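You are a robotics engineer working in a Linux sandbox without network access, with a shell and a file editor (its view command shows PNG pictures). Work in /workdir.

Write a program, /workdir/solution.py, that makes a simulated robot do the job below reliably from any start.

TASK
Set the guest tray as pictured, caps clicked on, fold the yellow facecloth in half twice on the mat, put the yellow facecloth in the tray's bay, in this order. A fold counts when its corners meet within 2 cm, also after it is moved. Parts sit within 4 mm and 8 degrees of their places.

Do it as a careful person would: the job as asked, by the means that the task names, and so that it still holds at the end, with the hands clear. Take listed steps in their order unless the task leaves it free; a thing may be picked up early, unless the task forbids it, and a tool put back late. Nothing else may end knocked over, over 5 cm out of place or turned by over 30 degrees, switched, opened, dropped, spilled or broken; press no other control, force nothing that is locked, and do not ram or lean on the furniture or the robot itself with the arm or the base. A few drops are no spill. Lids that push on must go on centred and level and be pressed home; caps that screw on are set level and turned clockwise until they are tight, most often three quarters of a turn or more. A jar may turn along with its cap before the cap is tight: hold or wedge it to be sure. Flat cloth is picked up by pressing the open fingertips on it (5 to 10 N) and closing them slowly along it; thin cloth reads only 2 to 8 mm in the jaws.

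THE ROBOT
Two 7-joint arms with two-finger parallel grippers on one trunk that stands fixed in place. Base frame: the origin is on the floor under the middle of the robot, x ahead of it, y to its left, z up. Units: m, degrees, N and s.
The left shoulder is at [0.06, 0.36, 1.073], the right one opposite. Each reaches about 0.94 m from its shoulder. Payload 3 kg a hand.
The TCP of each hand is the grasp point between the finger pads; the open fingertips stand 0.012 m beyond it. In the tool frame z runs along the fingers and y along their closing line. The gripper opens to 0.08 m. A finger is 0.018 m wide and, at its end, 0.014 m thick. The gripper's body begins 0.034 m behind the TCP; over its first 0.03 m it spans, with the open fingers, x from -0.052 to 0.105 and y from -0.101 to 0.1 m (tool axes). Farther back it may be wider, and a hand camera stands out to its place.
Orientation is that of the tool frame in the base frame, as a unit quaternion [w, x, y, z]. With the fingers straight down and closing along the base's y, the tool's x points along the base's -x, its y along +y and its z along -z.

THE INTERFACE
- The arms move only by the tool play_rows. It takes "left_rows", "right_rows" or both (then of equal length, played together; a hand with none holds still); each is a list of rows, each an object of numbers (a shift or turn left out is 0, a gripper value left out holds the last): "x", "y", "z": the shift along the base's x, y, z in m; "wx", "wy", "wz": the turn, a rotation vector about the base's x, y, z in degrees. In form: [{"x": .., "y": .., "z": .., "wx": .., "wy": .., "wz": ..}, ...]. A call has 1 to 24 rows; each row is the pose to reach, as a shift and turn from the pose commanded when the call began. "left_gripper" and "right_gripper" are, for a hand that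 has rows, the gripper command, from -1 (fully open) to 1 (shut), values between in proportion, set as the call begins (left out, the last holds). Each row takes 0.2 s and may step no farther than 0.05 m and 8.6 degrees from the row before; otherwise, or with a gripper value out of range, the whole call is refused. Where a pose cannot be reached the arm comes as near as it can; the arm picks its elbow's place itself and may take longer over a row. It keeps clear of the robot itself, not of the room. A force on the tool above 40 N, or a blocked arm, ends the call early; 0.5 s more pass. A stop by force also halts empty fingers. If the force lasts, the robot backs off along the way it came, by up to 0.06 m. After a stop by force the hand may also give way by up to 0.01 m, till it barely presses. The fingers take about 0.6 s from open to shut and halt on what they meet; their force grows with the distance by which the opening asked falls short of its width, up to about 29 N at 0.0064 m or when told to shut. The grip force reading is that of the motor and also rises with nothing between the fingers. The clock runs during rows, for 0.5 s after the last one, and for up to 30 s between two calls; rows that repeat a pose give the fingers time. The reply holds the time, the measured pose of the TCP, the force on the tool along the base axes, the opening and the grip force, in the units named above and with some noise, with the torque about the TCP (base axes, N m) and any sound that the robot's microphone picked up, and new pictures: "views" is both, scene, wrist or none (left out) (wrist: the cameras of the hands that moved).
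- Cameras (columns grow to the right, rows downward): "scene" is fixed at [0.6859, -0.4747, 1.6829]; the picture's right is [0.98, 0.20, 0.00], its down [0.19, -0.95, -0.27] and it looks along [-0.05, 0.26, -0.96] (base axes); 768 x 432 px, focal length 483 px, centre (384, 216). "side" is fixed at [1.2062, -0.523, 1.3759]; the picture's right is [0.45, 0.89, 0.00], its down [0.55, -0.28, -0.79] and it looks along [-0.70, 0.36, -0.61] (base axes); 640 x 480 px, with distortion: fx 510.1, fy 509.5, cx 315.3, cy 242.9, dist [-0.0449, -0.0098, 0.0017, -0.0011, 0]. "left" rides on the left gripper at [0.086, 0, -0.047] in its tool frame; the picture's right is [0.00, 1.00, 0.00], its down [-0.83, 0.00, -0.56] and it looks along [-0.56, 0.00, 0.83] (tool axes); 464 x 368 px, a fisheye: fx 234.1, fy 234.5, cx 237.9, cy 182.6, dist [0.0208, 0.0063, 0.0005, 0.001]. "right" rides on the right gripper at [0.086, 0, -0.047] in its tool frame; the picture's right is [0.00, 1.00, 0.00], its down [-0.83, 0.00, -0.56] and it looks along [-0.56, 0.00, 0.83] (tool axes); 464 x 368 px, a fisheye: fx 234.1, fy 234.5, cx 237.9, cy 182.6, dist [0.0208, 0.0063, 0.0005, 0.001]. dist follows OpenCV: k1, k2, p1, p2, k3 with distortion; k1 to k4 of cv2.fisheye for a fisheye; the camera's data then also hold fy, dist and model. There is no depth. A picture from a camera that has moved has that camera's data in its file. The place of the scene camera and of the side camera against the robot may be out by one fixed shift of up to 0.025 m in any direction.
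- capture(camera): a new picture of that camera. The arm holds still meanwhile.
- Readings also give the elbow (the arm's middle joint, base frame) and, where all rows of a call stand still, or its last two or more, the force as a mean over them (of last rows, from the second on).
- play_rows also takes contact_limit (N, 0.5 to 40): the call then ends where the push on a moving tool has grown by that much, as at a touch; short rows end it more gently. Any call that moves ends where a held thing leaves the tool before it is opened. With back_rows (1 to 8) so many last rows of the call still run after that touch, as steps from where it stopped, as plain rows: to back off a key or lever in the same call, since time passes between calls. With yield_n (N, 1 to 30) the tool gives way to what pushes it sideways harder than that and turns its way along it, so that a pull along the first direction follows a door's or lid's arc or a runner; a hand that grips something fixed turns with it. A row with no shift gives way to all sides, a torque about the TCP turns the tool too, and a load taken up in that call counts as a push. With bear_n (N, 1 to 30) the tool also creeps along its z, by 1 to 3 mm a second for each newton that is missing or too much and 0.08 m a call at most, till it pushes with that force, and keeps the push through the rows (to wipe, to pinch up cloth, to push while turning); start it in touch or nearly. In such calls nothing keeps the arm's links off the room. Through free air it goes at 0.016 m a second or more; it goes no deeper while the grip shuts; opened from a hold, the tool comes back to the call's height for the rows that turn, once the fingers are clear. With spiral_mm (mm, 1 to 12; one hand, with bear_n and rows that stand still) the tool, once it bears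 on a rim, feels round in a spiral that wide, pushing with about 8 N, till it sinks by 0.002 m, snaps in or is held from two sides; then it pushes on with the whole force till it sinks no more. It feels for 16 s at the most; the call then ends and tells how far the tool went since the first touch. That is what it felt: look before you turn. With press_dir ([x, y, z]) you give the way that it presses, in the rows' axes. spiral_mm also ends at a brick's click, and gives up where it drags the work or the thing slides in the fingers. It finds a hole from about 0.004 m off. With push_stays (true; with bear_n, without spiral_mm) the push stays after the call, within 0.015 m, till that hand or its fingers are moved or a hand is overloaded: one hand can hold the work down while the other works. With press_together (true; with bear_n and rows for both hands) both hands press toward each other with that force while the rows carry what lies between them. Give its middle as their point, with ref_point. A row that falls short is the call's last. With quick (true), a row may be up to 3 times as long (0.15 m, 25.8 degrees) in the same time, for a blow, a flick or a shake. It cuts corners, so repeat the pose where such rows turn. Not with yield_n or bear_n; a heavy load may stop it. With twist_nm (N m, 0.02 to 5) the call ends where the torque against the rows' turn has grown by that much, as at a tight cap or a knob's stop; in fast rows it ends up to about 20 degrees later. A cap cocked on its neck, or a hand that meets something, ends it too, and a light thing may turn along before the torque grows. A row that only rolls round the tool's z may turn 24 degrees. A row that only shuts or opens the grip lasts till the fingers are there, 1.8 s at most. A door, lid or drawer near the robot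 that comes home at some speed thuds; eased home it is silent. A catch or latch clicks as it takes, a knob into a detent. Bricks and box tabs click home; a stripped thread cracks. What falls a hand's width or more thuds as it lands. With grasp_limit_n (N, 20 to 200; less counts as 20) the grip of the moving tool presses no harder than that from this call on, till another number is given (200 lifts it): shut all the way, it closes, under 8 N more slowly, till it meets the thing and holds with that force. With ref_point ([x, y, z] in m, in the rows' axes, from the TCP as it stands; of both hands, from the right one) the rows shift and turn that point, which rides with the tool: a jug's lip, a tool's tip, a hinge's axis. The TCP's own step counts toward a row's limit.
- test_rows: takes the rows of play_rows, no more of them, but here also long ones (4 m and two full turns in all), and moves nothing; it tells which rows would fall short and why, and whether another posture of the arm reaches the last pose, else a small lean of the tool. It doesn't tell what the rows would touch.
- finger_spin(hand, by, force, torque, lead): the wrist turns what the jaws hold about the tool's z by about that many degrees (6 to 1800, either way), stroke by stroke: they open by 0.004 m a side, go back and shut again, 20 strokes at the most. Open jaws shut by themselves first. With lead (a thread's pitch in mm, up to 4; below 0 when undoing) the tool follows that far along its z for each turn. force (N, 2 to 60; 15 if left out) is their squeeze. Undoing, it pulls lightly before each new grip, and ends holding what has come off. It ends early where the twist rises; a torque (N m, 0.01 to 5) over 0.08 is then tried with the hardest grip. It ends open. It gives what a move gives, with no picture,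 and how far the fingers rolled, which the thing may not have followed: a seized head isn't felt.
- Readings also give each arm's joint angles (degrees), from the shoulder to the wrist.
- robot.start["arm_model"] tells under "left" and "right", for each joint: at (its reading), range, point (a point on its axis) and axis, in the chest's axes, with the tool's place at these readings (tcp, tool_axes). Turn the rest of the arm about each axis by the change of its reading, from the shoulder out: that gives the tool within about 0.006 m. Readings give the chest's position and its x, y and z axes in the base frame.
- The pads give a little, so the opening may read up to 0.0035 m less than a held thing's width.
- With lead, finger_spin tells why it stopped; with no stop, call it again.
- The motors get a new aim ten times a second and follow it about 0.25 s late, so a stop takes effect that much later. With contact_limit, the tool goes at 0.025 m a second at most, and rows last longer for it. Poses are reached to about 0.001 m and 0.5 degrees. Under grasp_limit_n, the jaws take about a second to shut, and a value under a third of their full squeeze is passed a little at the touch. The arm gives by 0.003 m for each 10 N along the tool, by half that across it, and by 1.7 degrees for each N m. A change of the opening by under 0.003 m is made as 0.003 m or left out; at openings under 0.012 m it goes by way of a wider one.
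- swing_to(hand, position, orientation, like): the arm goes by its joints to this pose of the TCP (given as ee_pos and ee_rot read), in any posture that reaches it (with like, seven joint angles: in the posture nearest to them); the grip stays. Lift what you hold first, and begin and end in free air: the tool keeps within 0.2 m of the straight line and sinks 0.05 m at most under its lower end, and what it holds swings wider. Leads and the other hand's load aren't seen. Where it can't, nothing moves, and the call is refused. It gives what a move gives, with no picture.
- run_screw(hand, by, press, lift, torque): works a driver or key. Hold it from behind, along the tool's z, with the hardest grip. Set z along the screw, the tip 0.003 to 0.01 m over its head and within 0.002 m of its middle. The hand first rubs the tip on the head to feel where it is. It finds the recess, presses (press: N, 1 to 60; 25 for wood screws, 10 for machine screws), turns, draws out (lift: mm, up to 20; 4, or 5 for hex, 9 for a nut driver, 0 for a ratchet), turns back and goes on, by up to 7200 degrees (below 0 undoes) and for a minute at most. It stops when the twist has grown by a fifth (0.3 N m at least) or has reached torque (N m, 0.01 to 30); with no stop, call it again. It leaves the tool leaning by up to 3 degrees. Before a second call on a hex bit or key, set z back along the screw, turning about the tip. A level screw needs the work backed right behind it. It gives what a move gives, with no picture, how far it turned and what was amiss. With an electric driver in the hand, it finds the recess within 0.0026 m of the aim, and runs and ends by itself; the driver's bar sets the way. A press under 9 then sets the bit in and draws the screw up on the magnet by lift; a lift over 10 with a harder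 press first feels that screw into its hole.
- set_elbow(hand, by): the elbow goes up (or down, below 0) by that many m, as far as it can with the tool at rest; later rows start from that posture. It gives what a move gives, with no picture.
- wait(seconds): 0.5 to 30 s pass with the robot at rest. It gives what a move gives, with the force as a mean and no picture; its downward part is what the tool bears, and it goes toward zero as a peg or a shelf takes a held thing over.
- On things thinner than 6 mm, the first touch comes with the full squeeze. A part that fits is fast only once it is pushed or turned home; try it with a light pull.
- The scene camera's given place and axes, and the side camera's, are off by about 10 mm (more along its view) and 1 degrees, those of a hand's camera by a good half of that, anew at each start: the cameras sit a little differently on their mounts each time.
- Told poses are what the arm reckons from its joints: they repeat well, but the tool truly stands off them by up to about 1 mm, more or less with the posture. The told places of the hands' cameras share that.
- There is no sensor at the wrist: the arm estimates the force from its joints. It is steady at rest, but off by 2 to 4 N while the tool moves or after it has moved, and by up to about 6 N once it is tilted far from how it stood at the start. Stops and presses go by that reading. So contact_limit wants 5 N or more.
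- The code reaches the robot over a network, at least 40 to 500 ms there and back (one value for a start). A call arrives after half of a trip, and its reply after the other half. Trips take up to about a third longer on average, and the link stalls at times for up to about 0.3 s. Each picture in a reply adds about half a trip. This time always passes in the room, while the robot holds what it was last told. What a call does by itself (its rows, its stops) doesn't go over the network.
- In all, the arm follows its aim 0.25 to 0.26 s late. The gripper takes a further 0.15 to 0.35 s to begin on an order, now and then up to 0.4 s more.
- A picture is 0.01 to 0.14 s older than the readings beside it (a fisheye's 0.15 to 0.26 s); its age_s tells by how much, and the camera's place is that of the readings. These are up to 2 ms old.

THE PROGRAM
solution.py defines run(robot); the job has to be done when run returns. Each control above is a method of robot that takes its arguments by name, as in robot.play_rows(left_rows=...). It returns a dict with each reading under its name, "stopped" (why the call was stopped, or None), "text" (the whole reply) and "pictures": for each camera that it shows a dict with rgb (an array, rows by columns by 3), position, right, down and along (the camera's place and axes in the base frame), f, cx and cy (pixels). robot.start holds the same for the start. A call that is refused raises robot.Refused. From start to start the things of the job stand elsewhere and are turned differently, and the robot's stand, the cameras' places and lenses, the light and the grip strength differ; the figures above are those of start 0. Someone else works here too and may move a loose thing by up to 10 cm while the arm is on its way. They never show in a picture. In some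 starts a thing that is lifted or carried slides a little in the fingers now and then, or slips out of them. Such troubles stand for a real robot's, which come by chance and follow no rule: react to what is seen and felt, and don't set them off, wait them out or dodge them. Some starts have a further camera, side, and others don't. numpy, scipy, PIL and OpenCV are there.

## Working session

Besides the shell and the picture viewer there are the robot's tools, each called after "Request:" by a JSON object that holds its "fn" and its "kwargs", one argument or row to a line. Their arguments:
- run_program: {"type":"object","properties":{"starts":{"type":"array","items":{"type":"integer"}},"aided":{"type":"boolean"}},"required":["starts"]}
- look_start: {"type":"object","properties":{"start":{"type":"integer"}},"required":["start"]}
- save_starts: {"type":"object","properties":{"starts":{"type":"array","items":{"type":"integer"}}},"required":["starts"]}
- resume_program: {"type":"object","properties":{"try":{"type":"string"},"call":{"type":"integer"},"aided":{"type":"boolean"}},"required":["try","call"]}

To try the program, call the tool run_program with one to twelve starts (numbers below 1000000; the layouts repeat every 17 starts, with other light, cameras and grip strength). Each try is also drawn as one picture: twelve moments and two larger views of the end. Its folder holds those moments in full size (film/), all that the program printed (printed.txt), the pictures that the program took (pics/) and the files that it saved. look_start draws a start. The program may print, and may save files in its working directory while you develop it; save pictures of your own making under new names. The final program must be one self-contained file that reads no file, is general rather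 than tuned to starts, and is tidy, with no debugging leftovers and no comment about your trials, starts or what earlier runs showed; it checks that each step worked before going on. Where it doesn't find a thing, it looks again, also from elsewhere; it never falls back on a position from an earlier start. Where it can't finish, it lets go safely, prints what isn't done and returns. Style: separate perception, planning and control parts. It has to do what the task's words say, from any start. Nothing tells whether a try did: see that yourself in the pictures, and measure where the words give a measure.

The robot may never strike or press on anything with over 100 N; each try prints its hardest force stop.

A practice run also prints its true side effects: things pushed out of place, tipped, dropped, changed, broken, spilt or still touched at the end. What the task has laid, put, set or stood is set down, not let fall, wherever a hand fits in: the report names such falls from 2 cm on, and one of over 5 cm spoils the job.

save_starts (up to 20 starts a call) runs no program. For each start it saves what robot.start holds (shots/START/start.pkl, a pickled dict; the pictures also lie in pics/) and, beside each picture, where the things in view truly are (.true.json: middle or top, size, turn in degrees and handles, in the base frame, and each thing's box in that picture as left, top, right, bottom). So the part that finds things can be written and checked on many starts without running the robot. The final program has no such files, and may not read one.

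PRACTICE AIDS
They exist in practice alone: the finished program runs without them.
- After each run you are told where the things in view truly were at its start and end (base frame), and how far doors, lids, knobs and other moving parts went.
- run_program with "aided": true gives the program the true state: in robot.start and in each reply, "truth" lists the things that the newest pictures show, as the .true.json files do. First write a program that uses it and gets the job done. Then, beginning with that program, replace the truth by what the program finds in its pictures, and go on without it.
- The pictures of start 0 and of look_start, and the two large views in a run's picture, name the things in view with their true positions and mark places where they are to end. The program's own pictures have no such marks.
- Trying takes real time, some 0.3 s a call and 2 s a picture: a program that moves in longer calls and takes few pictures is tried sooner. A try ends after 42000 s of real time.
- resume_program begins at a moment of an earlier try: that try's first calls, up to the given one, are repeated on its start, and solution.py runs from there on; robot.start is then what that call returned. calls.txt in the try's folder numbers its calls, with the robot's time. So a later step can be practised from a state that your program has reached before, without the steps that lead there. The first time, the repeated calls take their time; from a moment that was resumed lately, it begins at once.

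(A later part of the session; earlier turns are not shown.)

```bash
cd /workdir && cat src/d_cloth.py src/f_rig.py src/j_run.py
```

```text
# ======================================================================================
# Perception: the cloth
# ======================================================================================

CLOTH_SIDE, CLOTH_THICKNESS, FLAP_LENGTH = 0.25, 0.006, 0.1235
LAYER_STEP, STRIPE_TINT, CORNER_WEAR = 0.0095, 0.7, (0.0025, 0.001)
CLOTH_CHART = Chart((-0.3, -0.3), (0.42, 0.26), 0.001)


@dataclass
class Tip:
    """A point that stands out of the cloth's outline; its merit tells how like a true corner it is."""
    xy: np.ndarray
    inward: float
    merit: float
    index: int


@dataclass
class Corner:
    """Where the layers of a fold end, on one side of its open edge; the axes point out of that edge and out of that side.

    The ends are the corners that show in the outline. Those under are reckoned to lie there, the bottom one first.
    """
    axes: np.ndarray
    top: np.ndarray
    ends: np.ndarray
    under: np.ndarray = None

    @property
    def stacked(self):
        return np.vstack([self.under, self.top])

    @property
    def overhang(self):
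        return np.max((self.top - self.under) @ self.axes[1])

    @property
    def gap(self):
        """How far the corners lie apart."""
        points = np.vstack([self.stacked, self.ends])
        return np.linalg.norm(points[:, None] - points, axis=2).max()


class ClothSight:
    """The cloth as seen from straight above."""

    def __init__(self, view, z=0.009):
        self.view, self.z = view, z
        yellow = cv2.dilate(cloth_mask(view).astype(np.uint8), disc(2))
        near = cv2.dilate(yellow, disc(8))
        on_mat = silhouette(view, resample(rectangle(*MAT_HALF - 0.006, MAT_TOP), 0.02))
        redness, yellowness = np.moveaxis(view.chroma - view.grey, 2, 0)
        not_green = ((redness > -0.05) & (view.light + yellowness > np.percentile(view.light, 70) - 0.6)) | (view.light > 5.4)
        body = cv2.morphologyEx(np.where(on_mat, near * not_green, yellow), cv2.MORPH_OPEN, disc(1)) > 0
        self.mask = cv2.erode((CLOTH_CHART.of(view, body, z) > 0.5).astype(np.uint8), disc(3)) > 0
        pale = cv2.morphologyEx((body & (view.likeness("yellow") < 0.45)).astype(np.uint8), cv2.MORPH_OPEN, disc(2))
        self.stripes = CLOTH_CHART.of(view, pale, z) > 0.5
        self.area = self.mask.sum() * CLOTH_CHART.cell ** 2
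        contours = cv2.findContours(self.mask.astype(np.uint8), cv2.RETR_EXTERNAL, cv2.CHAIN_APPROX_NONE)[0]
        self.outline = np.zeros((0, 2))
        if contours:
            cells = ndimage.gaussian_filter1d(max(contours, key=len)[::-1, 0].astype(float), 1.5, axis=0, mode="wrap")
            self.outline = resample(CLOTH_CHART.low + cells * CLOTH_CHART.cell, 0.003)

    def covers(self, xy):
        cells = np.moveaxis((np.asarray(xy) - CLOTH_CHART.low)[..., ::-1] / CLOTH_CHART.cell, -1, 0)
        return ndimage.map_coordinates(self.mask, cells, order=0)

    def _bend(self, span):
        """How sharply the outline turns at each point, taken over that span to either side."""
        step = round(span / length(self.outline[1] - self.outline[0]))
        before, after = self.outline - np.roll(self.outline, step, 0), np.roll(self.outline, -step, 0) - self.outline
        turn = np.arctan2(after[:, 1], after[:, 0]) - np.arctan2(before[:, 1], before[:, 0])
        return wrap(np.degrees(turn)), after - before

    @cached_property
    def tips(self):
        (sharp, _), (broad, inward) = self._bend(0.009), self._bend(0.03)
        strength = sharp + broad
        stripes = CLOTH_CHART.xy[self.stripes]
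        tips = []
        for k in np.flatnonzero((strength == ndimage.maximum_filter1d(strength, 15, mode="wrap")) & (broad > 25)):
            reach = np.linalg.norm(stripes - self.outline[k], axis=1)
            striped = min(np.sum((reach > 0.02) & (reach < 0.055)) / 400, 1) - min(np.sum(reach < 0.015) / 60, 1)
            merit = min(sharp[k], 85) / 85 + min(broad[k], 90) / 90 + 0.6 * striped - 1.5
            tips.append(Tip(self.outline[k], heading(inward[k]), merit, k))
        return tips

    def promise(self, tip, other):
        """How likely two tips are the ends of one edge of the cloth."""
        steps = abs(wrap(tip.index - other.index, 0, len(self.outline)))
        run = steps * np.linalg.norm(np.diff(self.outline, axis=0), axis=1).mean()
        too_far = np.clip((length(tip.xy - other.xy) - CLOTH_SIDE - 0.01) / 0.03, 0, 1)
        return tip.merit + other.merit - 1.3 * min(abs(run - CLOTH_SIDE) / 0.04, 1) - 3 * too_far

    def edges(self, way):
        """The corners of the edge that faces away from that heading and of the one that faces it, each left to right."""
        back_to_front = self.corners[np.argsort(self.corners @ direction(way))].reshape(2, 2, 2)
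        return np.array([edge[np.argsort(edge @ direction(way - 90))] for edge in back_to_front])

    def is_whole(self):
        """Whether all of the outline lies within the picture."""
        return len(self.outline) and self.view.shows(np.column_stack([self.outline, np.full(len(self.outline), self.z)]), 8).all()

    def is_folded(self, stack, way):
        """Whether the outline is the rectangle of that stack, with its open edge toward a heading."""
        box = np.prod(cv2.minAreaRect(self.outline.astype(np.float32))[1])
        width = np.ptp(self.outline @ direction(heading(np.diff(self.edges(way), axis=0).sum((0, 1))) + 90))
        return (0.93 < stack.layers * self.area / CLOTH_SIDE ** 2 < 1.3 and self.area > 0.83 * box
                and -0.007 < width - 2 * CLOTH_SIDE / stack.layers < 0.034)

    def is_flat(self, pucker):
        """Whether all four corners lie out; the sides may be puckered by so much."""
        corners = self.corners
        sides, diagonals = (np.linalg.norm(corners - np.roll(corners, k, 0), axis=1) for k in (1, 2))
        return (self.area > 0.93 * CLOTH_SIDE * (CLOTH_SIDE - pucker) and np.abs(sides - CLOTH_SIDE).max() < 0.013 + pucker
                and diagonals.min() > np.sqrt(2) * CLOTH_SIDE - 0.02)

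    @cached_property
    def middle(self):
        """The spot that lies deepest within the outline."""
        depth = cv2.distanceTransform(self.mask.astype(np.uint8), cv2.DIST_L2, 3)
        return CLOTH_CHART.xy[np.unravel_index(np.argmax(depth), depth.shape)]

    @cached_property
    def corners(self):
        """The corners of the largest quadrilateral in the outline, anticlockwise."""
        hull = cv2.convexHull(self.outline.astype(np.float32))[:, 0]
        box = cv2.boxPoints(cv2.minAreaRect(hull))
        middle = box.mean(0)
        return np.array([hull[np.argmax((hull - middle) @ (corner - middle))] for corner in box], float)

    def corner(self, way, turn, close):
        """The corner on the side at that turn from the open edge, which faces toward a heading. The view is from close by."""
        back, front = self.edges(way + turn)[1][::np.sign(turn)]
        axes = direction(heading(front - back) + np.array([0, turn]))
        rim = self.outline[np.linalg.norm(self.outline - front, axis=1) < 0.05]
        ends = rim[np.argmax(rim @ (direction(np.arange(25, 66, 10)) @ axes).T, axis=0)] + CORNER_WEAR @ axes
        top = (ends @ axes.T).max(0) @ axes
        for inset in (0.014, 0.003):
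            for along, across in (axes, axes[::-1]):
                top = top + self._top_edge(close, top - inset * across, along, -across) * along
        return Corner(axes, top, ends)

    def bottom(self, corner):
        """Where the bottom layer ends, as seen from over the fold's back: it has what the top one lacks of its length."""
        reach, across = np.arange(0.06, 0.2, 0.001), np.arange(0.01, 0.036, 0.001)
        covered = self.covers(corner.top - reach[:, None, None] * corner.axes[0] - across[:, None] * corner.axes[1]).mean(axis=1)
        ahead, aside = np.max((corner.ends - corner.top) @ corner.axes.T, axis=0)
        self.debug = reach[covered > 0.3].max(initial=0.0)
        return corner.top + [[min(1.15 * (FLAP_LENGTH - reach[covered > 0.3].max(initial=0.0)), ahead), aside]] @ corner.axes

    def _top_edge(self, view, spot, outward, inward):
        """How far outward from a spot the top layer ends: at the first step down in brightness, in a band that lies inward of it."""
        along, across = np.arange(-0.05, 0.05, 0.0005), np.arange(0.0, 0.03, 0.0005)
        band = spot + along[:, None, None] * outward + across[:, None] * inward
        last = along[self.covers(band[:, :30]).any(axis=1)].max(initial=along[0])
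        pixels = view.project(with_height(band, self.z + CLOTH_THICKNESS))
        red, blue = (view.sample(np.log(view.rgb[..., channel] + 4.0), pixels, 0) for channel in (0, 2))
        pale = ndimage.gaussian_filter(red - blue, 2) - view.grey.sum() < STRIPE_TINT
        plain = ~ndimage.binary_dilation(pale & (along < last - 0.003)[:, None], iterations=4)
        fall = -ndimage.gaussian_filter1d(red, 1.5, axis=0, order=1)
        slants = np.linspace(-0.45, 0.45, 19)
        by_slant = np.array([self._steps(fall, plain, slant) for slant in slants])
        steps = by_slant.max(0) * (along < last + 0.002)
        peaks = np.flatnonzero((steps > LAYER_STEP) & (steps == ndimage.maximum_filter1d(steps, 11)))
        return min([last, *(along[k] - slants[np.argmax(by_slant[:, k])] * across.mean() for k in peaks[:1])])

    @staticmethod
    def _steps(fall, plain, slant):
        """How sharply the plain cloth in a band darkens at each point of its length, across lines with that slant."""
        rows, columns = np.indices(fall.shape)
        total, share = (ndimage.map_coordinates(1.0 * image, [rows + slant * (columns - columns.mean()), columns], order=1).mean(1)
                        for image in (fall.clip(-0.025, 0.025) * plain, plain))
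        profile = total / np.sqrt(share + 0.05)
        return profile - ndimage.median_filter(profile, 21).clip(0)


# ======================================================================================
# Control: the arms
# ======================================================================================

ROWS_PER_CALL = 20


class Rig:
    """Both arms and the cameras, addressed in the bench frame."""

    def __init__(self, robot):
        self.robot = robot
        self.reading = robot.start
        self.bench = Frame.level(0, 0, 0, 0)
        self.mounts, self.greys = {}, {}
        self.snaps = 0
        self._aims = {}

    def shoulder(self, side):
        chest = Frame(np.array(self.reading["chest position"]), np.array(self.reading["chest axes"]).T)
        return self.bench.local(chest(self.robot.start["arm_model"][side]["point"][0]))

    def frame(self, side):
        w, x, y, z = self.reading[side + "_ee_rot"]
        axes = Rotation.from_quat([x, y, z, w]).as_matrix()
        return self.bench.inverse() @ Frame(np.array(self.reading[side + "_ee_pos"]), axes)

    def pose(self, side):
        """The measured pose, its yaw unwound as far as the wrist is."""
        frame = self.frame(side)
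        outward = heading(frame.origin - self.shoulder(side))
        return frame.hand_pose(outward - HANDED[side] * self.reading[side + "_joint angles"][6])

    def width(self, side):
        return self.reading[side + "_gripper_width"]

    def holds_something(self, side):
        return self.width(side) > 0.001 and self.reading[side + "_finger_force"] > 10

    def force(self, side):
        return np.array(self.reading[side + "_force"]) @ self.bench.axes

    def look(self, camera):
        picture = self.robot.capture(camera=camera)["pictures"][camera]
        return View(picture, self.bench, self.mounts.get(camera), self.greys.get(camera))

    def _aim(self, side):
        """The frame that the hand was last told to take, in the bench frame."""
        return self.bench.inverse() @ self._aims[side] if side in self._aims else self.frame(side)

    def _rows(self, side, poses):
        """The poses as shifts and turns from the hand's aim; turns run on beyond half a circle."""
        rows, first, turn = [], self._aim(side), np.zeros(3)
        for goal in map(Frame.of_hand, poses):
            short = Rotation.from_matrix(goal.axes @ first.axes.T).as_rotvec(degrees=True)
            turn = min((short, short * (1 - 360 / max(length(short), 1e-9))), key=lambda way: length(way - turn))
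            values = [*self.bench.axes @ (goal.origin - first.origin), *self.bench.axes @ turn]
            rows.append(dict(zip(("x", "y", "z", "wx", "wy", "wz"), map(float, values))))
        return rows

    def _call(self, paths, **arguments):
        """One call of rows; a hand that ends far from its aim is reckoned from where it stands."""
        self.reading = self.robot.play_rows(**{side + "_rows": self._rows(side, path) for side, path in paths.items()}, **arguments)
        stopped = self.reading["stopped"] or ("out of reach" if "out of reach" in self.reading["text"] else None)
        self.snaps += any(entry.startswith("heard") and ("snap" in entry or "click" in entry)
                          for entry in self.reading["text"].splitlines())
        for side, path in paths.items():
            aim = Frame.of_hand(path[-1])
            miss = aim.inverse() @ self.frame(side)
            MISS(side, self.frame(side).origin - aim.origin, np.degrees(Rotation.from_matrix(miss.axes).as_rotvec()))
            self._aims[side] = self.bench @ aim
            if stopped or length(miss.origin) > 0.0025 or Rotation.from_matrix(miss.axes).magnitude() > 0.025:
                del self._aims[side]
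        return stopped

    def can(self, routes):
        """Whether the hands named can go through these poses together."""
        rows = {side + "_rows": self._rows(side, line(self.pose(side), route[0], 4) + route[1:]) for side, route in routes.items()}
        try:
            return "fall short" not in self.robot.test_rows(**rows)["text"]
        except self.robot.Refused:
            return False

    def play(self, paths, openings=None, **options):
        """Run a list of poses for each hand named, one pose a row. Returns why it stopped, or None."""
        count = len(next(iter(paths.values())))
        size = int(np.ceil(count / np.ceil(count / ROWS_PER_CALL)))
        grips = {side + "_gripper": float(np.clip(1 - 2 * opening / FULL_OPENING, -1, 1)) for side, opening in (openings or {}).items()}
        for first in range(0, count, size):
            if stopped := self._call({side: path[first:first + size] for side, path in paths.items()}, **grips, **options):
                return stopped
        return None

    def move_both(self, routes, openings=None, step=0.04, hold=0, **options):
        """Take each hand named along straight legs through its poses, all in step."""
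        now = {side: self.pose(side) for side in routes}
        paths = {side: [] for side in routes}
        for leg in zip(*routes.values()):
            count = max(steps_between(now[side], goal, step) for side, goal in zip(routes, leg))
            for side, goal in zip(routes, leg):
                paths[side] += line(now[side], goal, count)
                now[side] = goal
        return self.play({side: path + [path[-1]] * hold for side, path in paths.items()}, openings, **options)

    def move(self, side, *route, opening=None, **options):
        return self.move_both({side: route}, None if opening is None else {side: opening}, **options)

    def stay(self, sides, rows, opening=None, **options):
        """Hold the pose for some rows, to work the fingers or to press."""
        openings = None if opening is None else {side: opening for side in sides}
        return self.play({side: [self._aim(side).hand_pose(0)] * rows for side in sides}, openings, **options)

    def bear(self, sides, depth, press):
        """Creep down, by about that depth, until the fingertips rest on something with that force."""
        for rows in (5 + int(depth / 0.004), 4, 4, 4, 4, 4):
            heights = [self.pose(side)[2] for side in sides]
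            if self.stay(sides, rows, bear_n=press) or np.allclose([self.pose(side)[2] for side in sides], heights, atol=0.001):
                return

    def grip(self, sides, opening=0.0, **options):
        """Work the fingers and wait until they have come to rest."""
        self.stay(sides, 5, opening, **options)
        for _ in range(3):
            before = [self.width(side) for side in sides]
            if all(abs(width - opening) < 0.002 and opening for width in before):
                break
            self.stay(sides, 1, **options)
            if np.allclose([self.width(side) for side in sides], before, atol=0.0005):
                break

    def is_twisted(self, side):
        """Whether the arm has drifted far out of its natural, elbow-up posture."""
        joints = self.reading[side + "_joint angles"]
        return abs(joints[2]) > 55 or abs(joints[4]) > 120

    def swing(self, side, hand_pose):
        """Go by the joints to a pose in free air, ending in the natural posture."""
        outward, goal = heading(hand_pose[:2] - self.shoulder(side)[:2]), self.bench @ Frame.of_hand(hand_pose)
        x, y, z, w = Rotation.from_matrix(goal.axes).as_quat()
        like = [HANDED[side] * wrap(outward + self.bench.yaw), 10, 0, 120, 0, 50, HANDED[side] * (outward - hand_pose[3])]
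        with suppress(self.robot.Refused):
            self.reading = self.robot.swing_to(hand=side, position=goal.origin.tolist(), orientation=[w, x, y, z], like=like)
            self._aims.pop(side, None)

    def straighten(self, side):
        """Bring the elbow back up where it has drifted aside, into the other arm's way."""
        if abs(self.reading[side + "_joint angles"][2]) > 10:
            NOTE("straighten", side, self.reading[side + "_joint angles"])
            self.swing(side, self.pose(side))
            NOTE("straightened", side, self.reading[side + "_joint angles"])

    def untwist(self, side):
        """Rise into free air and swing back to the natural posture."""
        now = self.pose(side)
        self.move(side, Arm(self.shoulder(side), side).within_reach(at_height(now, max(now[2], 0.25))))
        outward = heading(now[:2] - self.shoulder(side)[:2])
        xy = self.shoulder(side)[:2] + 0.55 * direction(outward)
        self.swing(side, pose(xy, max(now[2], 0.32), wrap(now[3], outward + HANDED[side] * 50)))


# ======================================================================================
# The whole job
# ======================================================================================

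def withdraw(rig):
    """Lower whatever a hand still holds until it touches, let go and take both hands clear."""
    for side in HANDED:
        if rig.holds_something(side):
            rig.move(side, at_height(rig.pose(side), 0.03), step=0.02, contact_limit=7)
            rig.grip([side], min(rig.width(side) + 0.02, FULL_OPENING))
        rig.move(side, Arm(rig.shoulder(side), side).within_reach(at_height(rig.pose(side), max(rig.pose(side)[2], 0.22))))


def run(robot):
    rig = Rig(robot)
    HOOK(rig)
    to_do = ["set the tray", "fold the facecloth and put it in the bay"]
    try:
        find_mat(rig)
        rest_left_arm(rig)
        calibrate_hand_camera(rig)
        worker = Worker(rig)
        to_do[:1] = [f"put the {part.name} in its place" for part in TraySetter(worker).set_tray()]
        STAGE("tray")
        Folder(worker).fold_and_stow()
        to_do.pop()
    except (Trouble, robot.Refused) as trouble:
        print(f"Stopped: {trouble}.")
    withdraw(rig)
    print(f"Not done: {'; '.join(to_do)}." if to_do else "The tray is set and the folded facecloth lies in its bay.")
```

```bash
cd /workdir && cat a37.py a31.py build.py; cat lp.py | head -60; ls runs | tail -5; diff /tmp/src044/i_cloth.py src/i_cloth.py
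```

```text
import lp,numpy as np
o=[]
for n in (43,44):
    for R in lp.rounds(n):
        if R['run']=='044_start87': continue
        E={k:[d for d in R['ev'] if d['k']==k and d['C'] is not None] for k in('F1','F2','F3')}
        if n==44 and E['F3'] and E['F2'][-1]['ok']:
            c=E['F2'][-1]['cs'][0]; v=lp.uv(E['F2'][-1])[1]; w=lp.uv(E['F3'][0])[1]
            o.append((round(((np.array(c['top'])-c['under'])@c['axes'][1]).max()),round(max(0,v[0])-v[2]),round(max(0,w[0])-w[2])))
print(sorted(o))
G=[(round(max(c['gap'] for c in d['cs']),1),round(lp.mx(d),1)) for n in(43,44) for R in lp.rounds(n) if R['run']!='044_start87' for d in R['ev'] if d['k']=='F3' and d['ok'] and d['C'] is not None]
for lo in np.arange(16,22,1): print(lo,sorted(float(t) for g,t in G if lo<=g<lo+1))
import glob,re,numpy as np,collections
D=[]
for n in (45,):
    for r in sorted(glob.glob(f'runs/{n:03d}_start*')):
        L=[l for l in open(r+'/log.txt') if l.startswith((' #','> grip','> pinched'))]; G=None
        for i,l in enumerate(L):
            if l.startswith('> grip'): G={m[0]:np.array(m[1].split(','),float) for m in re.findall(r"'(.)\w+', \[(.*?)\]",l)}
            if l.startswith('> pinched'): G=None
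            if G and 'grasp_limit_n' in l and 'bear_n' in l and 'n=8' in l:
                H=lambda s:{m[0]:(np.array(m[1].split(','),float),np.array(m[2].split(','),float),float(m[3])) for m in re.findall(r' ([lr]) \[(.*?)\] F\[(.*?)\] w([\d.]+)',s)}
                a,b,c=H(L[i-1]),H(l),H(L[i+1]); m=re.search(r'\((.)\w+ hand\): the force on the tool passed its limit at (\d+)',l)
                for s in a:
                    if s in c: D.append((n,s=='r',len(G),G[s][0]*1000,G[s][1]*1000,G[s][3],G[s][4],a[s][0][2]*1000-755,b[s][2],int(m[2]) if m and m[1]==s else 0))
D=np.array(D,float); np.set_printoptions(suppress=True,precision=0,linewidth=200)
S=D[D[:,-1]>0]; S=S[np.argsort(S[:,3])]
for s in S: print(*s.round().astype(int),end=' | ' )
print()
for n in (45,):
    d=D[(D[:,0]==n)&(D[:,1]==1)]; print(n,len(d),(d[:,3]<-120).mean().round(2),(d[:,4]<-130).mean().round(2))
for lo,hi in zip([-200,-150,-140,-130,-120,-110,-90,-50,0],[-150,-140,-130,-120,-110,-90,-50,0,200]):
    print(lo,hi,[('%d/%d'%((m&(D[:,-1]>41)).sum(),m.sum())) for a,b in((-250,-160),(-160,-145),(-145,-130),(-130,-100),(-100,300)) for m in [(D[:,3]>=lo)&(D[:,3]<hi)&(D[:,4]>=a)&(D[:,4]<b)]])
import sys,glob,re
# build.py [exp file | dev]  -> solution.py ; no argument: the final file without hooks. lib.py is always written
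src=''.join(open(f).read() for f in sorted(glob.glob('/workdir/src/*.py')))
open('/workdir/lib.py','w').write(src)
if len(sys.argv)>1: src+="\n\nimport sys; sys.path.insert(0,'/workdir')\nfrom dev import *\nG['Trouble']=Trouble\n"+(open(sys.argv[1]).read() if sys.argv[1]!='dev' else '')
else:
    src=''.join(l for l in src.splitlines(True) if not re.match(r'\s*(NOTE|CHECK|MISS|CLOTH|HOOK|STAGE)\(|\s*self\.debug',l))
    assert not re.search(r'\b(NOTE|CHECK|MISS|CLOTH|HOOK|STAGE)\(',src)
compile(src,'solution.py','exec')
open('/workdir/solution.py','w').write(src)
"lp.py RUN [starts]: table of closed-loop cloth rounds"
import sys,glob,json,numpy as np
I=lambda a:','.join('%d'%round(x) for x in np.ravel(a))
def rounds(n):
    out=[]
    for r in sorted(glob.glob(f'/workdir/runs/{n:03d}_start*')):
        for l in open(r+'/log.txt'):
            if l.startswith('> round'): out.append(dict(run=r.split('/')[-1],ev=[],end='',order=None,looks=0,notes=[]))
            elif l.startswith('> PAR '): out[-1]['par']=json.loads(l[6:])
            elif l.startswith('> look '): out[-1]['looks']+=1
            elif l.startswith(('> ACCEPT','> REJECT')): out[-1]['end']=l[2]
            elif l.startswith(('> no ','> flat but','> M CRASH')) and out and out[-1]['run'] in r: out[-1]['notes'].append(l[2:].strip())
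            elif l.startswith('> in bay'): out[-1]['bay']=np.array(l[8:].replace('[',' ').replace(']',' ').split(),float)[[0,3,1,4]]*1000
            elif l.startswith('> slide'): out[-1]['ev'][-1].setdefault('slides',[]).append(np.array(l[9:l.index(']')].split(),float)*1000)
            elif l.startswith('> P '):
                d=json.loads(l[4:]); R=out[-1]
                if d['C']:
                    C=np.array(d['C'])
                    if R['order'] is None: R['order']=[int(np.argmax((C-C.mean(0))[:,:2]@q)) for q in((-1,-1),(1,-1),(1,1),(-1,1))]
                    d['C']=C[R['order']]
                R['ev'].append(d)
    return out
def uv(d):
    D=d['C'][1:,:2]-d['C'][0,:2]; w=np.radians(d['way']); return D@[np.cos(w),np.sin(w)],D@[-np.sin(w),np.cos(w)]
def f1(d): C=d['C']; return np.r_[C[0,:2]-C[1,:2],C[3,:2]-C[2,:2]]
def mx(d):
    if d['k']=='F1': return np.linalg.norm(f1(d).reshape(2,2),axis=1).max()
    C=d['C'][:,:2]; return np.linalg.norm(C[:,None]-C,axis=2).max()
if __name__=='__main__':
    long='v' in sys.argv
    for R in rounds(int(sys.argv[1])):
        if [a for a in sys.argv[2:] if a.isdigit()] and R['run'][9:] not in sys.argv[2:]: continue
        s=R['run'][9:]+' L%d'%R['looks']+(' p'+I([v*(1000 if abs(v)<.2 else 100 if v<1 else 1) for v in R['par'].values()]) if 'par' in R else ''); k=''
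        for d in R['ev']:
            if d['k']=='B': continue
            if d['k']!=k: k=d['k']; s+=' |'+k[1]
            if d['C'] is None: s+=' '+I([max(c['gap'] for c in d['cs'])] if d['ok'] else [])
            else: s+=' '+((I(f1(d)) if k=='F1' else '%s/%s'%tuple(map(I,uv(d))))+'=')*long+'%d'%round(mx(d))+('(%d)'%round(max(c['gap'] for c in d['cs'])) if 'e' in sys.argv and d['ok'] else '')
            s+='X'*(not d['ok'])
        print(s,R['end'],I(R.get('bay',[])),*R['notes'][:2])
045_start109
045_start110
045_start111
045_start112
045_start113
10c10
< ROUNDS, LENIENCE = 12, 0.00015
---
> ROUNDS, LENIENCE, OVERHANG = 16, 0.0001, 0.006
56a57
>         """Fingertips that have come down beside the cloth are eased off the bare mat first: they would judder on it."""
57a59,61
>         lifts = {side: MAT_TOP + 0.0025 - hand_corners(self.rig.pose(side), nip.opening)[0, :, 2].min() for side in sides}
>         if bare := [side for side in sides if lifts[side] > 0.001 and not nip.sweep]:
>             self.rig.move_both({side: [raised(self.rig.pose(side), lifts[side])] for side in bare})
91c95
<         for attempt in range(25):
---
>         for attempt in range(30):
95c99
<             if sight.is_flat() and box_distance(*sight.corners.T, MAT_HALF).max() < 0.015:
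---
>             if sight.is_flat(np.clip(0.0015 * (attempt - 7), 0, 0.015)) and box_distance(*sight.corners.T, MAT_HALF).max() < 0.015:
158c162,165
<         """Fold the flat cloth, then lay the one pile of corners on the other. Returns how the cloth is seen then, or None."""
---
>         """Fold the flat cloth, then lay the one pile of corners on the other. Returns how the cloth is seen then, or None.
> 
>         The top corner must not overhang those under it: towing adds to that, and it would not show in the bay.
>         """
162c169
<         return sight
---
>         return sight if sight and self.corners[0].overhang < OVERHANG else None
```

```bash
cd /workdir && ./py lp.py 45 e; echo; ./py lp.py 44 e; ./py a31.py
```

```text
102 L6 |1 10(10) 10(8) |2 36(36)  
102 L7 |1 20(21) 12(11) |2 13(13)  
102 L7 |1 21(16) |2 14(14)  
102 L7 |1 11(15) 11(16) |2 16(14)  
102 L10 |1 21(24) 13(15) |2 16(20)  
102 L5 |1 9(11) |2 16(18)  
102 L4 |1 25(26) 8(8) |2 16(15) |3 19(22)  
102 L8 |1 4(13) |2 19(22)  
102 L13 |1 35(36) 13(12) |2 48(45)  
102 L4 |1 14(11) 14(11) |2 18(16) |3 16(17)  -61,81,-70,66
103 L5 |1 13(13) |2 13(12) |3 17(21)  
103 L5 |1 10(16) |2 29(28) 27(30)  
103 L5 |1 23(22) 12(12) |2 15(14) |3 17(19)  -59,80,-74,66
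104 L4 |1 15(14) |2 12(14) |3 19(23)  
104 L10 |1 7(12) |2 16(20)  
104 L5 |1 13(20) |2 20(20)  
104 L8 |1 16(15) |2 21(21)  
104 L7 |1 30(26) 16(18) 16(10) |2 21(16) 22(14) |3 25(20) 20(17)  -71,80,-74,70
105 L4 |1 248X  
105 L2 |1 15(14) |2 22(20)  
105 L4 |1 13(18) |2 16(13) |3 19(21) 9(11)  -73,62,-69,67
106 L10 |1 33(32) 12(10) |2 16(15)  
106 L7 |1 11(15) |2 16(15)  
106 L5 |1 21(17) |2 18(16) |3 15(13)  -69,71,-76,66
107 L5 |1 22(21) 16(15) |2 33(30)  
107 L3 |1 16(14) |2 17(16) |3 24(20) 19(20)  
107 L5 |1 16(18) |2 15(16) 15(14) |3 17(18)  -60,77,-62,68
108 L3 |1 13(16) |2 15(16) |3 25(28) 13(14)  -74,57,-75,66
109 L6 |1 11(13) |2 16(14)  
109 L5 |1 18(23) 12(17) |2 15(16) |3 18(23) 18(23)  
109 L4 |1 19(21) 13(15) |2 20(27)  
109 L9 |1 8(15) |2 18(18)  
109 L7 |1 30(29) 21(21) |2 15(12) |3 20(20)  
109 L4 |1 26(24) 11(13) |2 16(14) |3 16(18)  -59,82,-78,70
110 L4 |1 10(12) |2 10(11) |3 35(38) 18(18) 10(6)  -66,61,-64,69
111 L5 |1 20(16) |2 18(18) |3 16(15)  -67,73,-72,67
112 L3 |1 14(15) |2 18(19)  
112 L5 |1 17(20) 17(17) |2 19(17) |3 17(20) 16(16) 16(13)  -73,62,-65,67
113 L6 |1 38(39) 26(22)  
113 L3 |1 18(16) |2 66(64)  
113 L4 |1 23(20) 17(16) |2 16(18) |3 15(17)  -61,81,-78,70

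100 L5 p33,62,16 |1 27(28) 14(13) |2 35(34) R 
100 L7 p33,62,20 |1 21(24) R 
100 L2 p27,62,20 |1 22(18) 14(12) |2 13(12) |3 16(18) R 
100 L13 p27,52,20 |1 19(14) |2 13(11) |3 17(17) 13(12) A -73,69,-77,71
101 L5 p27,52,16 |1 28(32) 19(18) 19(20) |2 26(18) R 
101 L6 p39,52,16 |1 16(18) 16(20) |2 12(15) |3 20(21) 17(19) R 
101 L7 p33,52,20 |1 21(21) 21(19) |2 18(18) R 
101 L5 p39,52,20 |1 17(17) |2 19(19) R 
101 L12 p33,62,20 |1 21(22) R 
85 L5 p39,62,20 |1 31(29) 14(12) |2 63(59) R 
85 L6 p27,52,16 |1 31(36) 9(13) |2 16(18) |3 16(18) R 
85 L6 p27,62,20 |1 12(12) |2 22(20) 21(31) R 
85 L9 p39,62,16 |1 11(15) 11(12) |2 12(13) |3 17(19) R 
85 L5 p27,62,16 |1 35(35) 14(12) |2 14(14) |3 14(16) A -62,80,-75,62
86 L4 p33,62,20 |1 16(18) |2 73(74) R 
86 L9 p27,52,16 |1 14(14) |2 15(13) |3 20(21) R 
86 L8 p39,62,20 |1 15(17) |2 39(38) R 
86 L5 p33,52,20 |1 19(17) |2 48(47) R 
86 L5 p27,62,16 |1 24(27) 19(19) |2 13(11) |3 15(18) R 
87 L3 p27,62,20 |1 140(14) 140(16) |2 140(70) R 
87 L7 p39,62,20 |1 140(25) 140X R 
87 L3 p33,52,16 |1 140(14) 140(14) |2 140(45) R 
87 L4 p39,52,16 |1 140(24) 140(18) |2 140(45) R 
87 L5 p27,52,16 |1 140(16) 140(12) |2 140(15) |3 140(15) A -60,80,-73,75
87 L8 p39,52,16 |1 140(34) 140(15) |2 140(38) R 
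88 L4 p33,52,20 |1 33(30) 29(28) R 
88 L4 p39,62,16 |1 18(17) |2 42(40) R 
88 L7 p33,52,20 |1 13(17) |2 14(15) |3 15(16) A -54,80,-68,68
88 L5 p39,52,16 |1 36(36) 16(14) 15(12) |2 28(31) R 
88 L9 p27,52,20 |1 38(40) 22(19) |2 23(16) |3 17(18) 17(20) R 
90 L4 p33,62,20 |1 14(16) |2 83(80) R 
90 L6 p39,62,20 |1 18(17) 18(16) |2 42(41) R 
90 L7 p39,52,16 |1 12(15) |2 13(12) |3 16(16) 15(18) R 
90 L10 p33,52,20 |1 13(14) |2 29(28) R 
90 L6 p27,62,20 |1 21X R 
92 L7 p39,62,16 |1 20(17) 29(28) R 
92 L3 p33,52,20 |1 23(21) |2 18(20) R 
92 L6 p39,62,16 |1 10(14) 9(18) |2 21(24) R 
92 L5 p33,52,20 |1 30(29) 19(19) |2 14(18) R 
92 L7 p39,52,20 |1 19(18) 19(20) |2 9(9) |3 12(12) A -57,80,-77,67
92 L4 p39,62,20 |1 6(14) |2 20(24) R 
93 L25 p27,52,16  
95 L8 p39,52,16 |1 11(18) |2 28(27) R 
95 L5 p33,62,16 |1 29(30) 12(13) |2 34(35) R 
95 L5 p33,52,20 |1 13(19) 9(17) |2 44(47) R 
95 L7 p27,62,16 |1 21(20) |2 39(38) R 
95 L6 p39,62,20 |1 19(19) 19(19) |2 17(18) R 
98 L5 p27,62,20 |1 19(19) |2 15(15) |3 20(22) R 
98 L6 p27,62,16 |1 14(19) 14(17) |2 14(14) |3 16(18) R 
98 L5 p27,62,20 |1 19(19) |2 14(14) |3 16(18) R 
98 L5 p33,52,16 |1 17(23) 12(14) |2 14(20) R 
98 L5 p39,62,16 |1 16(19) |2 33(37) R 
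98 L4 p33,62,20 |1 19(22) R 
99 L5 p39,52,20 |1 10(17) |2 19(18) R 
99 L6 p33,62,20 |1 15(13) |2 13(12) |3 19(17) A -60,82,-67,67
99 L5 p33,52,16 |1 13(19) 12(12) |2 16(15) |3 23(29) R 
99 L5 p33,52,20 |1 21(18) |2 15(15) |3 13(14) A -58,76,-68,63
99 L4 p33,52,20 |1 13(13) |2 16(15) |3 24(12) A -61,82,-70,71
45 0 2 -120 78 -87 0 0 36 40 | 45 1 1 -113 -151 45 -20 4 5 84 | 45 0 2 -108 88 -53 0 0 14 45 | 45 0 2 -108 90 -59 0 0 9 40 | 45 1 2 -106 -135 48 -10 2 5 77 | 45 1 2 -102 -133 59 -20 5 3 74 | 45 1 2 -87 -148 62 -10 2 8 40 | 45 1 2 -22 -169 66 0 4 4 71 | 45 1 2 -17 -60 128 0 0 3 82 | 45 1 2 37 -172 72 0 3 4 53 | 45 1 2 89 -121 93 0 3 10 49 | 45 1 2 110 -155 89 0 3 4 48 | 
45 174 0.07 0.3
-200 -150 ['0/0', '0/0', '0/0', '0/0', '0/5']
-150 -140 ['0/0', '0/0', '0/0', '0/0', '0/1']
-140 -130 ['0/0', '0/0', '0/0', '0/0', '0/9']
-130 -120 ['0/0', '0/0', '0/1', '0/0', '0/13']
-120 -110 ['0/0', '1/1', '0/2', '0/2', '0/18']
-110 -90 ['0/2', '0/4', '2/6', '0/4', '1/37']
-90 -50 ['0/2', '0/2', '0/1', '0/1', '0/16']
-50 0 ['1/4', '0/4', '0/2', '0/8', '1/13']
0 200 ['1/6', '1/9', '0/7', '1/11', '0/97']
```

```bash
cd /workdir && for r in runs/045_start*; do grep -n -B3 -A2 -E "passed its limit at (7[0-9]|8[0-9])" $r/log.txt | cut -c1-330 | sed "s#^#${r: -3} #"; done
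```

```text
102 920-    miss r [-1.5 -1.7 -7.2] [ 0.  0. -0.]
102 921- #382 n=1 t=807.0  r [0.3078, -0.3052, 0.76] F[1.1, 0.5, -1.0] w44.0 g0  stops so far: 3, the hardest at 40 N
102 922-    miss r [-0.   0.1 -0. ] [ 0.  0. -0.]
102 923: #383 n=8 t=809.4 {'left_gripper': 1.0, 'right_gripper': 1.0, 'bear_n': 8, 'grasp_limit_n': 29} l [0.4032, -0.11, 0.7591] F[-0.4, 1.9, 4.7] w5.1 g24 r [0.3068, -0.3063, 0.758] F[3.2, 0.2, 0.8] w2.6 g43 STOP stopped in row 1 (right hand): the force on the tool passed its limit at 74 N (the readings are from after the stop); t
102 924-    miss l [-1.6  0.4  0.2] [ 0.5 -0.2  0.1]
102 925-    miss r [-1. -1. -2.] [ 0.2 -0.1  0.2]
104 2463-    miss r [0. 0. 0.] [-0. -0.  0.]
104 2464- #1035 n=1 t=2336.3  r [0.2951, -0.322, 0.7587] F[-0.4, 1.6, 0.8] w43.5 g0  stops so far: 3, the hardest at 49 N
104 2465-    miss r [ 0.  -0.2 -1.7] [ 0.2 -0.   0.2]
104 2466: #1036 n=8 t=2338.0 {'right_gripper': 1.0, 'bear_n': 8, 'grasp_limit_n': 29} r [0.2949, -0.3233, 0.7577] F[0.7, 0.5, 1.2] w5.2 g14 STOP stopped in row 1 (right hand): the force on the tool passed its limit at 84 N (the readings are from after the stop); the commanded pose is now the measured one stops so far: 4, the hardest
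104 2467-    miss r [-0.2 -1.5 -2.7] [ 0.3 -0.1  0.3]
104 2468- #1037 n=1 t=2339.5  r [0.2939, -0.3222, 0.7577] F[-0.6, 0.0, 0.4] w4.6 g28  stops so far: 4, the hardest at 84 N
109 840- #359 n=4 t=772.1 {'bear_n': 8} l [0.4842, -0.082, 0.7584] F[-1.4, 1.4, 8.3] w44.2 g1 r [0.3942, -0.2835, 0.7585] F[-2.3, 1.6, 7.9] w44.2 g1  
109 841-    miss l [ 0.2  0.  -2.1] [0.3 0.  0. ]
109 842-    miss r [ 0.1 -0.1  0.1] [-0. -0.  0.]
109 843: #360 n=8 t=774.2 {'left_gripper': 1.0, 'right_gripper': 1.0, 'bear_n': 8, 'grasp_limit_n': 29} l [0.4835, -0.0814, 0.7604] F[0.1, 1.4, 2.6] w4.2 g38 r [0.3937, -0.2824, 0.7621] F[1.5, 1.6, 3.1] w3.8 g42 STOP stopped in row 1 (right hand): the force on the tool passed its limit at 71 N (the readings are from after the stop);
109 844-    miss l [-0.5  0.6 -0.1] [0.7 0.  0.2]
109 845-    miss r [-0.4  1.   3.7] [-0.   0.  -0.3]
109 --
109 1037-    miss r [ 0. -0.  0.] [0. 0. 0.]
109 1038- #440 n=1 t=950.4  r [0.3988, -0.1741, 0.7553] F[0.9, 1.4, 2.1] w44.2 g0  stops so far: 1, the hardest at 71 N
109 1039-    miss r [-0.1 -0.3 -2.2] [-0.1 -0.1 -0.2]
109 1040: #441 n=8 t=952.4 {'left_gripper': 1.0, 'right_gripper': 1.0, 'bear_n': 8, 'grasp_limit_n': 29} l [0.2612, 0.0128, 0.7617] F[-2.9, 1.2, 7.8] w4.6 g21 r [0.3986, -0.1744, 0.7555] F[0.5, 1.2, -1.0] w3.0 g45 STOP stopped in row 1 (right hand): the force on the tool passed its limit at 82 N (the readings are from after the stop
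109 1041-    miss l [ 1.2 -0.4 -0.3] [ 0.  -0.3 -0. ]
109 1042-    miss r [-0.3 -0.6 -2. ] [-0.1  0.1  0. ]
109 --
109 2006-    miss r [-0.7  0.4 -2. ] [ 0.3 -0.1  0.2]
109 2007- #821 n=1 t=1757.2  r [0.3049, -0.2526, 0.7565] F[1.7, -1.3, 8.1] w43.5 g0  stops so far: 3, the hardest at 82 N
109 2008-    miss r [-0.3 -0.  -2.4] [ 0.1 -0.3  0.4]
109 2009: #822 n=8 t=1759.1 {'left_gripper': 1.0, 'right_gripper': 1.0, 'bear_n': 8, 'grasp_limit_n': 29} l [0.4524, -0.1132, 0.7613] F[-1.9, 1.6, 5.3] w5.8 g1 r [0.3038, -0.2527, 0.7565] F[-0.1, 1.3, 1.5] w5.0 g13 STOP stopped in row 1 (right hand): the force on the tool passed its limit at 77 N (the readings are from after the sto
109 2010-    miss l [-1.5  0.7  0. ] [ 0.2 -0.3  0.4]
109 2011-    miss r [-1.4 -0.1 -2.4] [ 0.1 -0.2  0. ]
```

```bash
cd /workdir && for n in 38 39 40 41 42 43 44 45; do echo -n "$n: pinches $(cat runs/0${n}_start*/log.txt 2>/dev/null| grep -c '> pinched'): "; cat runs/0${n}_start*/log.txt 2>/dev/null | grep -o -E "passed its limit at [0-9]+" | awk '{print $5}' | sort -n | tr '\n' ' '; echo; done; cat exp/loop.py; cat dev.py | head -90
```

```text
38: pinches 0: 40 40 40 40 40 40 40 40 40 40 
39: pinches 0: 40 40 40 40 40 40 
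40: pinches 219: 40 40 40 40 40 40 40 40 40 40 40 40 40 40 41 41 49 49 50 50 50 50 50 50 57 57 58 58 58 58 62 62 69 69 75 75 78 78 86 86 101 101 101 101 106 106 115 115 119 119 120 120 138 138 142 142 150 150 
41: pinches 660: 40 40 40 40 40 40 40 40 40 40 40 40 40 40 40 40 40 40 40 40 42 42 43 43 46 46 49 49 50 50 50 50 55 55 63 63 
42: pinches 462: 40 40 40 40 40 40 40 40 40 40 40 40 40 40 40 40 40 40 40 40 50 50 50 50 
43: pinches 403: 40 40 40 40 40 40 40 40 40 40 40 40 45 45 46 46 52 52 54 54 59 59 62 62 65 65 65 65 67 67 71 71 
44: pinches 453: 40 40 40 40 40 40 40 40 40 40 40 40 40 40 40 40 40 40 40 40 40 40 40 40 40 40 40 40 40 40 40 40 40 40 40 40 40 40 41 41 41 41 42 42 43 43 46 46 47 47 50 50 50 50 57 57 62 62 73 73 78 78 79 79 87 87 
45: pinches 301: 40 40 40 40 40 40 40 40 40 40 40 40 40 40 40 40 40 40 40 40 40 40 40 40 45 45 48 48 49 49 50 50 53 53 58 58 71 71 74 74 77 77 82 82 84 84 
import traceback,dataclasses,json
def loop(self):
    global SECOND_FOLD,FOUR_LAYERS
    t0=time.time(); done=False; rng=np.random.default_rng(int(abs(self.rig.bench.origin[0])*1e7))
    for n in range(8):
        if time.time()-t0>(65 if done else 70)*60: break
        NOTE('round'); done=False
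        P=dict(sweep=rng.choice([.027,.033,.039]),share=rng.choice([.52,.62]),sw4=rng.choice([.016,.02])); log('> PAR',json.dumps(P))
        SECOND_FOLD=dataclasses.replace(SECOND_FOLD,hands=(('right',P['share'],.042),),nip=dataclasses.replace(TWO_LAYERS,sweep=P['sweep'])); FOUR_LAYERS=dataclasses.replace(FOUR_LAYERS,sweep=P['sw4'])
        try:
            sight=self.fold_twice(self.spread())
            done=bool(sight and self.stow(sight)); log('> ACCEPT' if done else '> REJECT')
        except Trouble: raise
        except Exception: log('> M CRASH',traceback.format_exc()[-900:]); return
Folder.fold_and_stow=loop
"development hooks: logging wrapper round the robot"
import pickle,numpy as np,time,os
def log(*a):
    with open('log.txt','a') as f: print(*a,file=f)
class Rec:
    def __init__(s,robot):
        s._r=robot; s.start=robot.start; s.Refused=robot.Refused; s.n=0; s.truth={}; s.caps=[]; s.pics=[]; s.tag=''; s.last=robot.start; s._note(robot.start)
    def _note(s,r):
        t=r.get('truth')
        if t:
            caps=[x for x in t if x['name']=='bottle cap']
            if caps: s.caps=caps
            for x in t: s.truth[x['name']]=x
    def __getattr__(s,name):
        f=getattr(s._r,name)
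        def call(**k):
            try: r=f(**k)
            except s.Refused as e: log(' REFUSED',name,e); raise
            s.n+=1; s._note(r)
            opt={a:b for a,b in k.items() if not a.endswith('_rows')}
            if name=='test_rows': log(' #%d test'%s.n,r['text'][:150].replace('\n',' '))
            elif name=='capture':
                log(' #%d capture'%s.n,k['camera'],s.tag)
                s.pics.append(s.n); os.makedirs('d',exist_ok=True)
                pickle.dump(dict(picture=r['pictures'][k['camera']],camera=k['camera'],truth=r.get('truth'),tag=s.tag,bench=G.get('rig') and (G['rig'].bench.origin,G['rig'].bench.axes),mounts=G.get('rig') and {a:(m.origin,m.axes) for a,m in G['rig'].mounts.items()},greys=G.get('rig') and dict(G['rig'].greys),reading={a:b for a,b in s.last.items() if a not in('pictures','text','truth')}),open('d/%03d.pkl'%s.n,'wb'))
            else:
                s.last=r
                sides=[h for h in('left','right') if h+'_rows' in k or k.get('hand')==h] or ['right']
                extra=[l for l in r['text'].split('\n') if not l.startswith(('left_','right_','clock','chest','right joints','left joints'))]
                log(' #%d %s t=%.1f'%(s.n,name if name!='play_rows' else 'n=%d'%len(k[sides[0]+'_rows']),r['clock']),{a:(round(b,3) if isinstance(b,float) else b) for a,b in opt.items()} or '',*['%s %s F%s w%.1f g%.0f'%(h[0],r[h+'_ee_pos'],r[h+'_force'],1000*r[h+'_gripper_width'],r[h+'_finger_force']) for h in sides],'STOP '+str(r['stopped']) if r['stopped'] else '',' | '.join(extra)[:300])
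                if G.get('trace') and 'yellow facecloth' in s.truth:
                    C=G['rig'].bench.local(s.truth['yellow facecloth']['own_corners'])[G['trace']]*1000; log('    = corners',C[0].round().astype(int).tolist(),(C[1:]-C[0]).round().astype(int).tolist())
            return r
        return call

G={}
def HOOK(rig): rig.robot=G['R']=Rec(rig.robot); G['rig']=rig
def STAGE(name):
    log('> STAGE',name)
    if G.get('stop')==name: raise G['Trouble']('dev stop')
def fmt(a):
    if isinstance(a,np.ndarray): return np.array2string(a,precision=4,suppress_small=True,max_line_width=300)
    if isinstance(a,(float,np.floating)): return '%.4f'%a
    return str(a)
def NOTE(*a):
    log('>',*map(fmt,a))
    if 'R' in G: G['R'].tag=' '.join(map(fmt,a[:2]))
TN={'teal bottle':'shampoo bottle','pink bottle':'lotion bottle','cream bottle':'shower gel bottle','orange bottle':'bath oil bottle','soap':'guest soap'}
def CHECK(what,part,frame):
    R=G['R']; b=G['rig'].bench
    if not R.truth: log('>',what,part.name if part else '',fmt(frame.origin)); return
    if part is None:
        t=R.truth["tray's bay"]; e=frame([0,0,.008])-b.local(t['top'])
    elif what=='place':
        log('> CHECK place',part.name,'at',np.round(frame.origin*1000,1)); return
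    else:
        c=frame([0,0,part.shape.height/2])
        t=min(R.caps,key=lambda x:np.linalg.norm(b.local(x['centre'])-c)) if part.name.endswith('cap') else R.truth[TN.get(part.name,part.name)]
        e=c-b.local(t['centre'])
    log('> CHECK',what,part.name if part else '','err mm',np.round(e*1000,1),'yaw %.1f'%((frame.yaw+b.yaw-t['yaw']+90)%180-90),'tilt est %.1f true'%np.degrees(np.arccos(min(1,frame.axes[2,2]))),t.get('tilt'))

def MISS(side,d,r): log('    miss',side[0],np.round(d*1000,1),np.round(r,1))
def CLOTH(what,sight=None,folder=None,stack=None,way=None):
    import json
    R=G['R']; b=G['rig'].bench; t=R.truth.get('yellow facecloth')
    if what in('stack','before'):
        mm=lambda a:np.round(np.array(a)*1000,1).tolist()
        d=dict(k='B' if not stack else 'F1' if stack.layers==2 else 'F2' if stack.ground<.005 else 'F3',n=R.n,C=t and mm(b.local(t['own_corners'])))
        if stack: d.update(ok=bool(sight),way=way,pics=R.pics[-2-len(stack.aims)*bool(sight):],cs=[dict(axes=c.axes.round(3).tolist(),top=mm(c.top),ends=mm(c.ends),under=mm(c.under),gap=mm(c.gap)) for c in folder.corners] if sight else [])
        log('> P',json.dumps(d)); return
    s='> CLOTH '+what+(' area %.2f'%(sight.area/.0625) if sight else '')
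    if t: s+=' true %s open %s'%(np.round(b.local(t['own_corners'])*1000).astype(int).tolist(),t['lies_open'])
    log(s)
```

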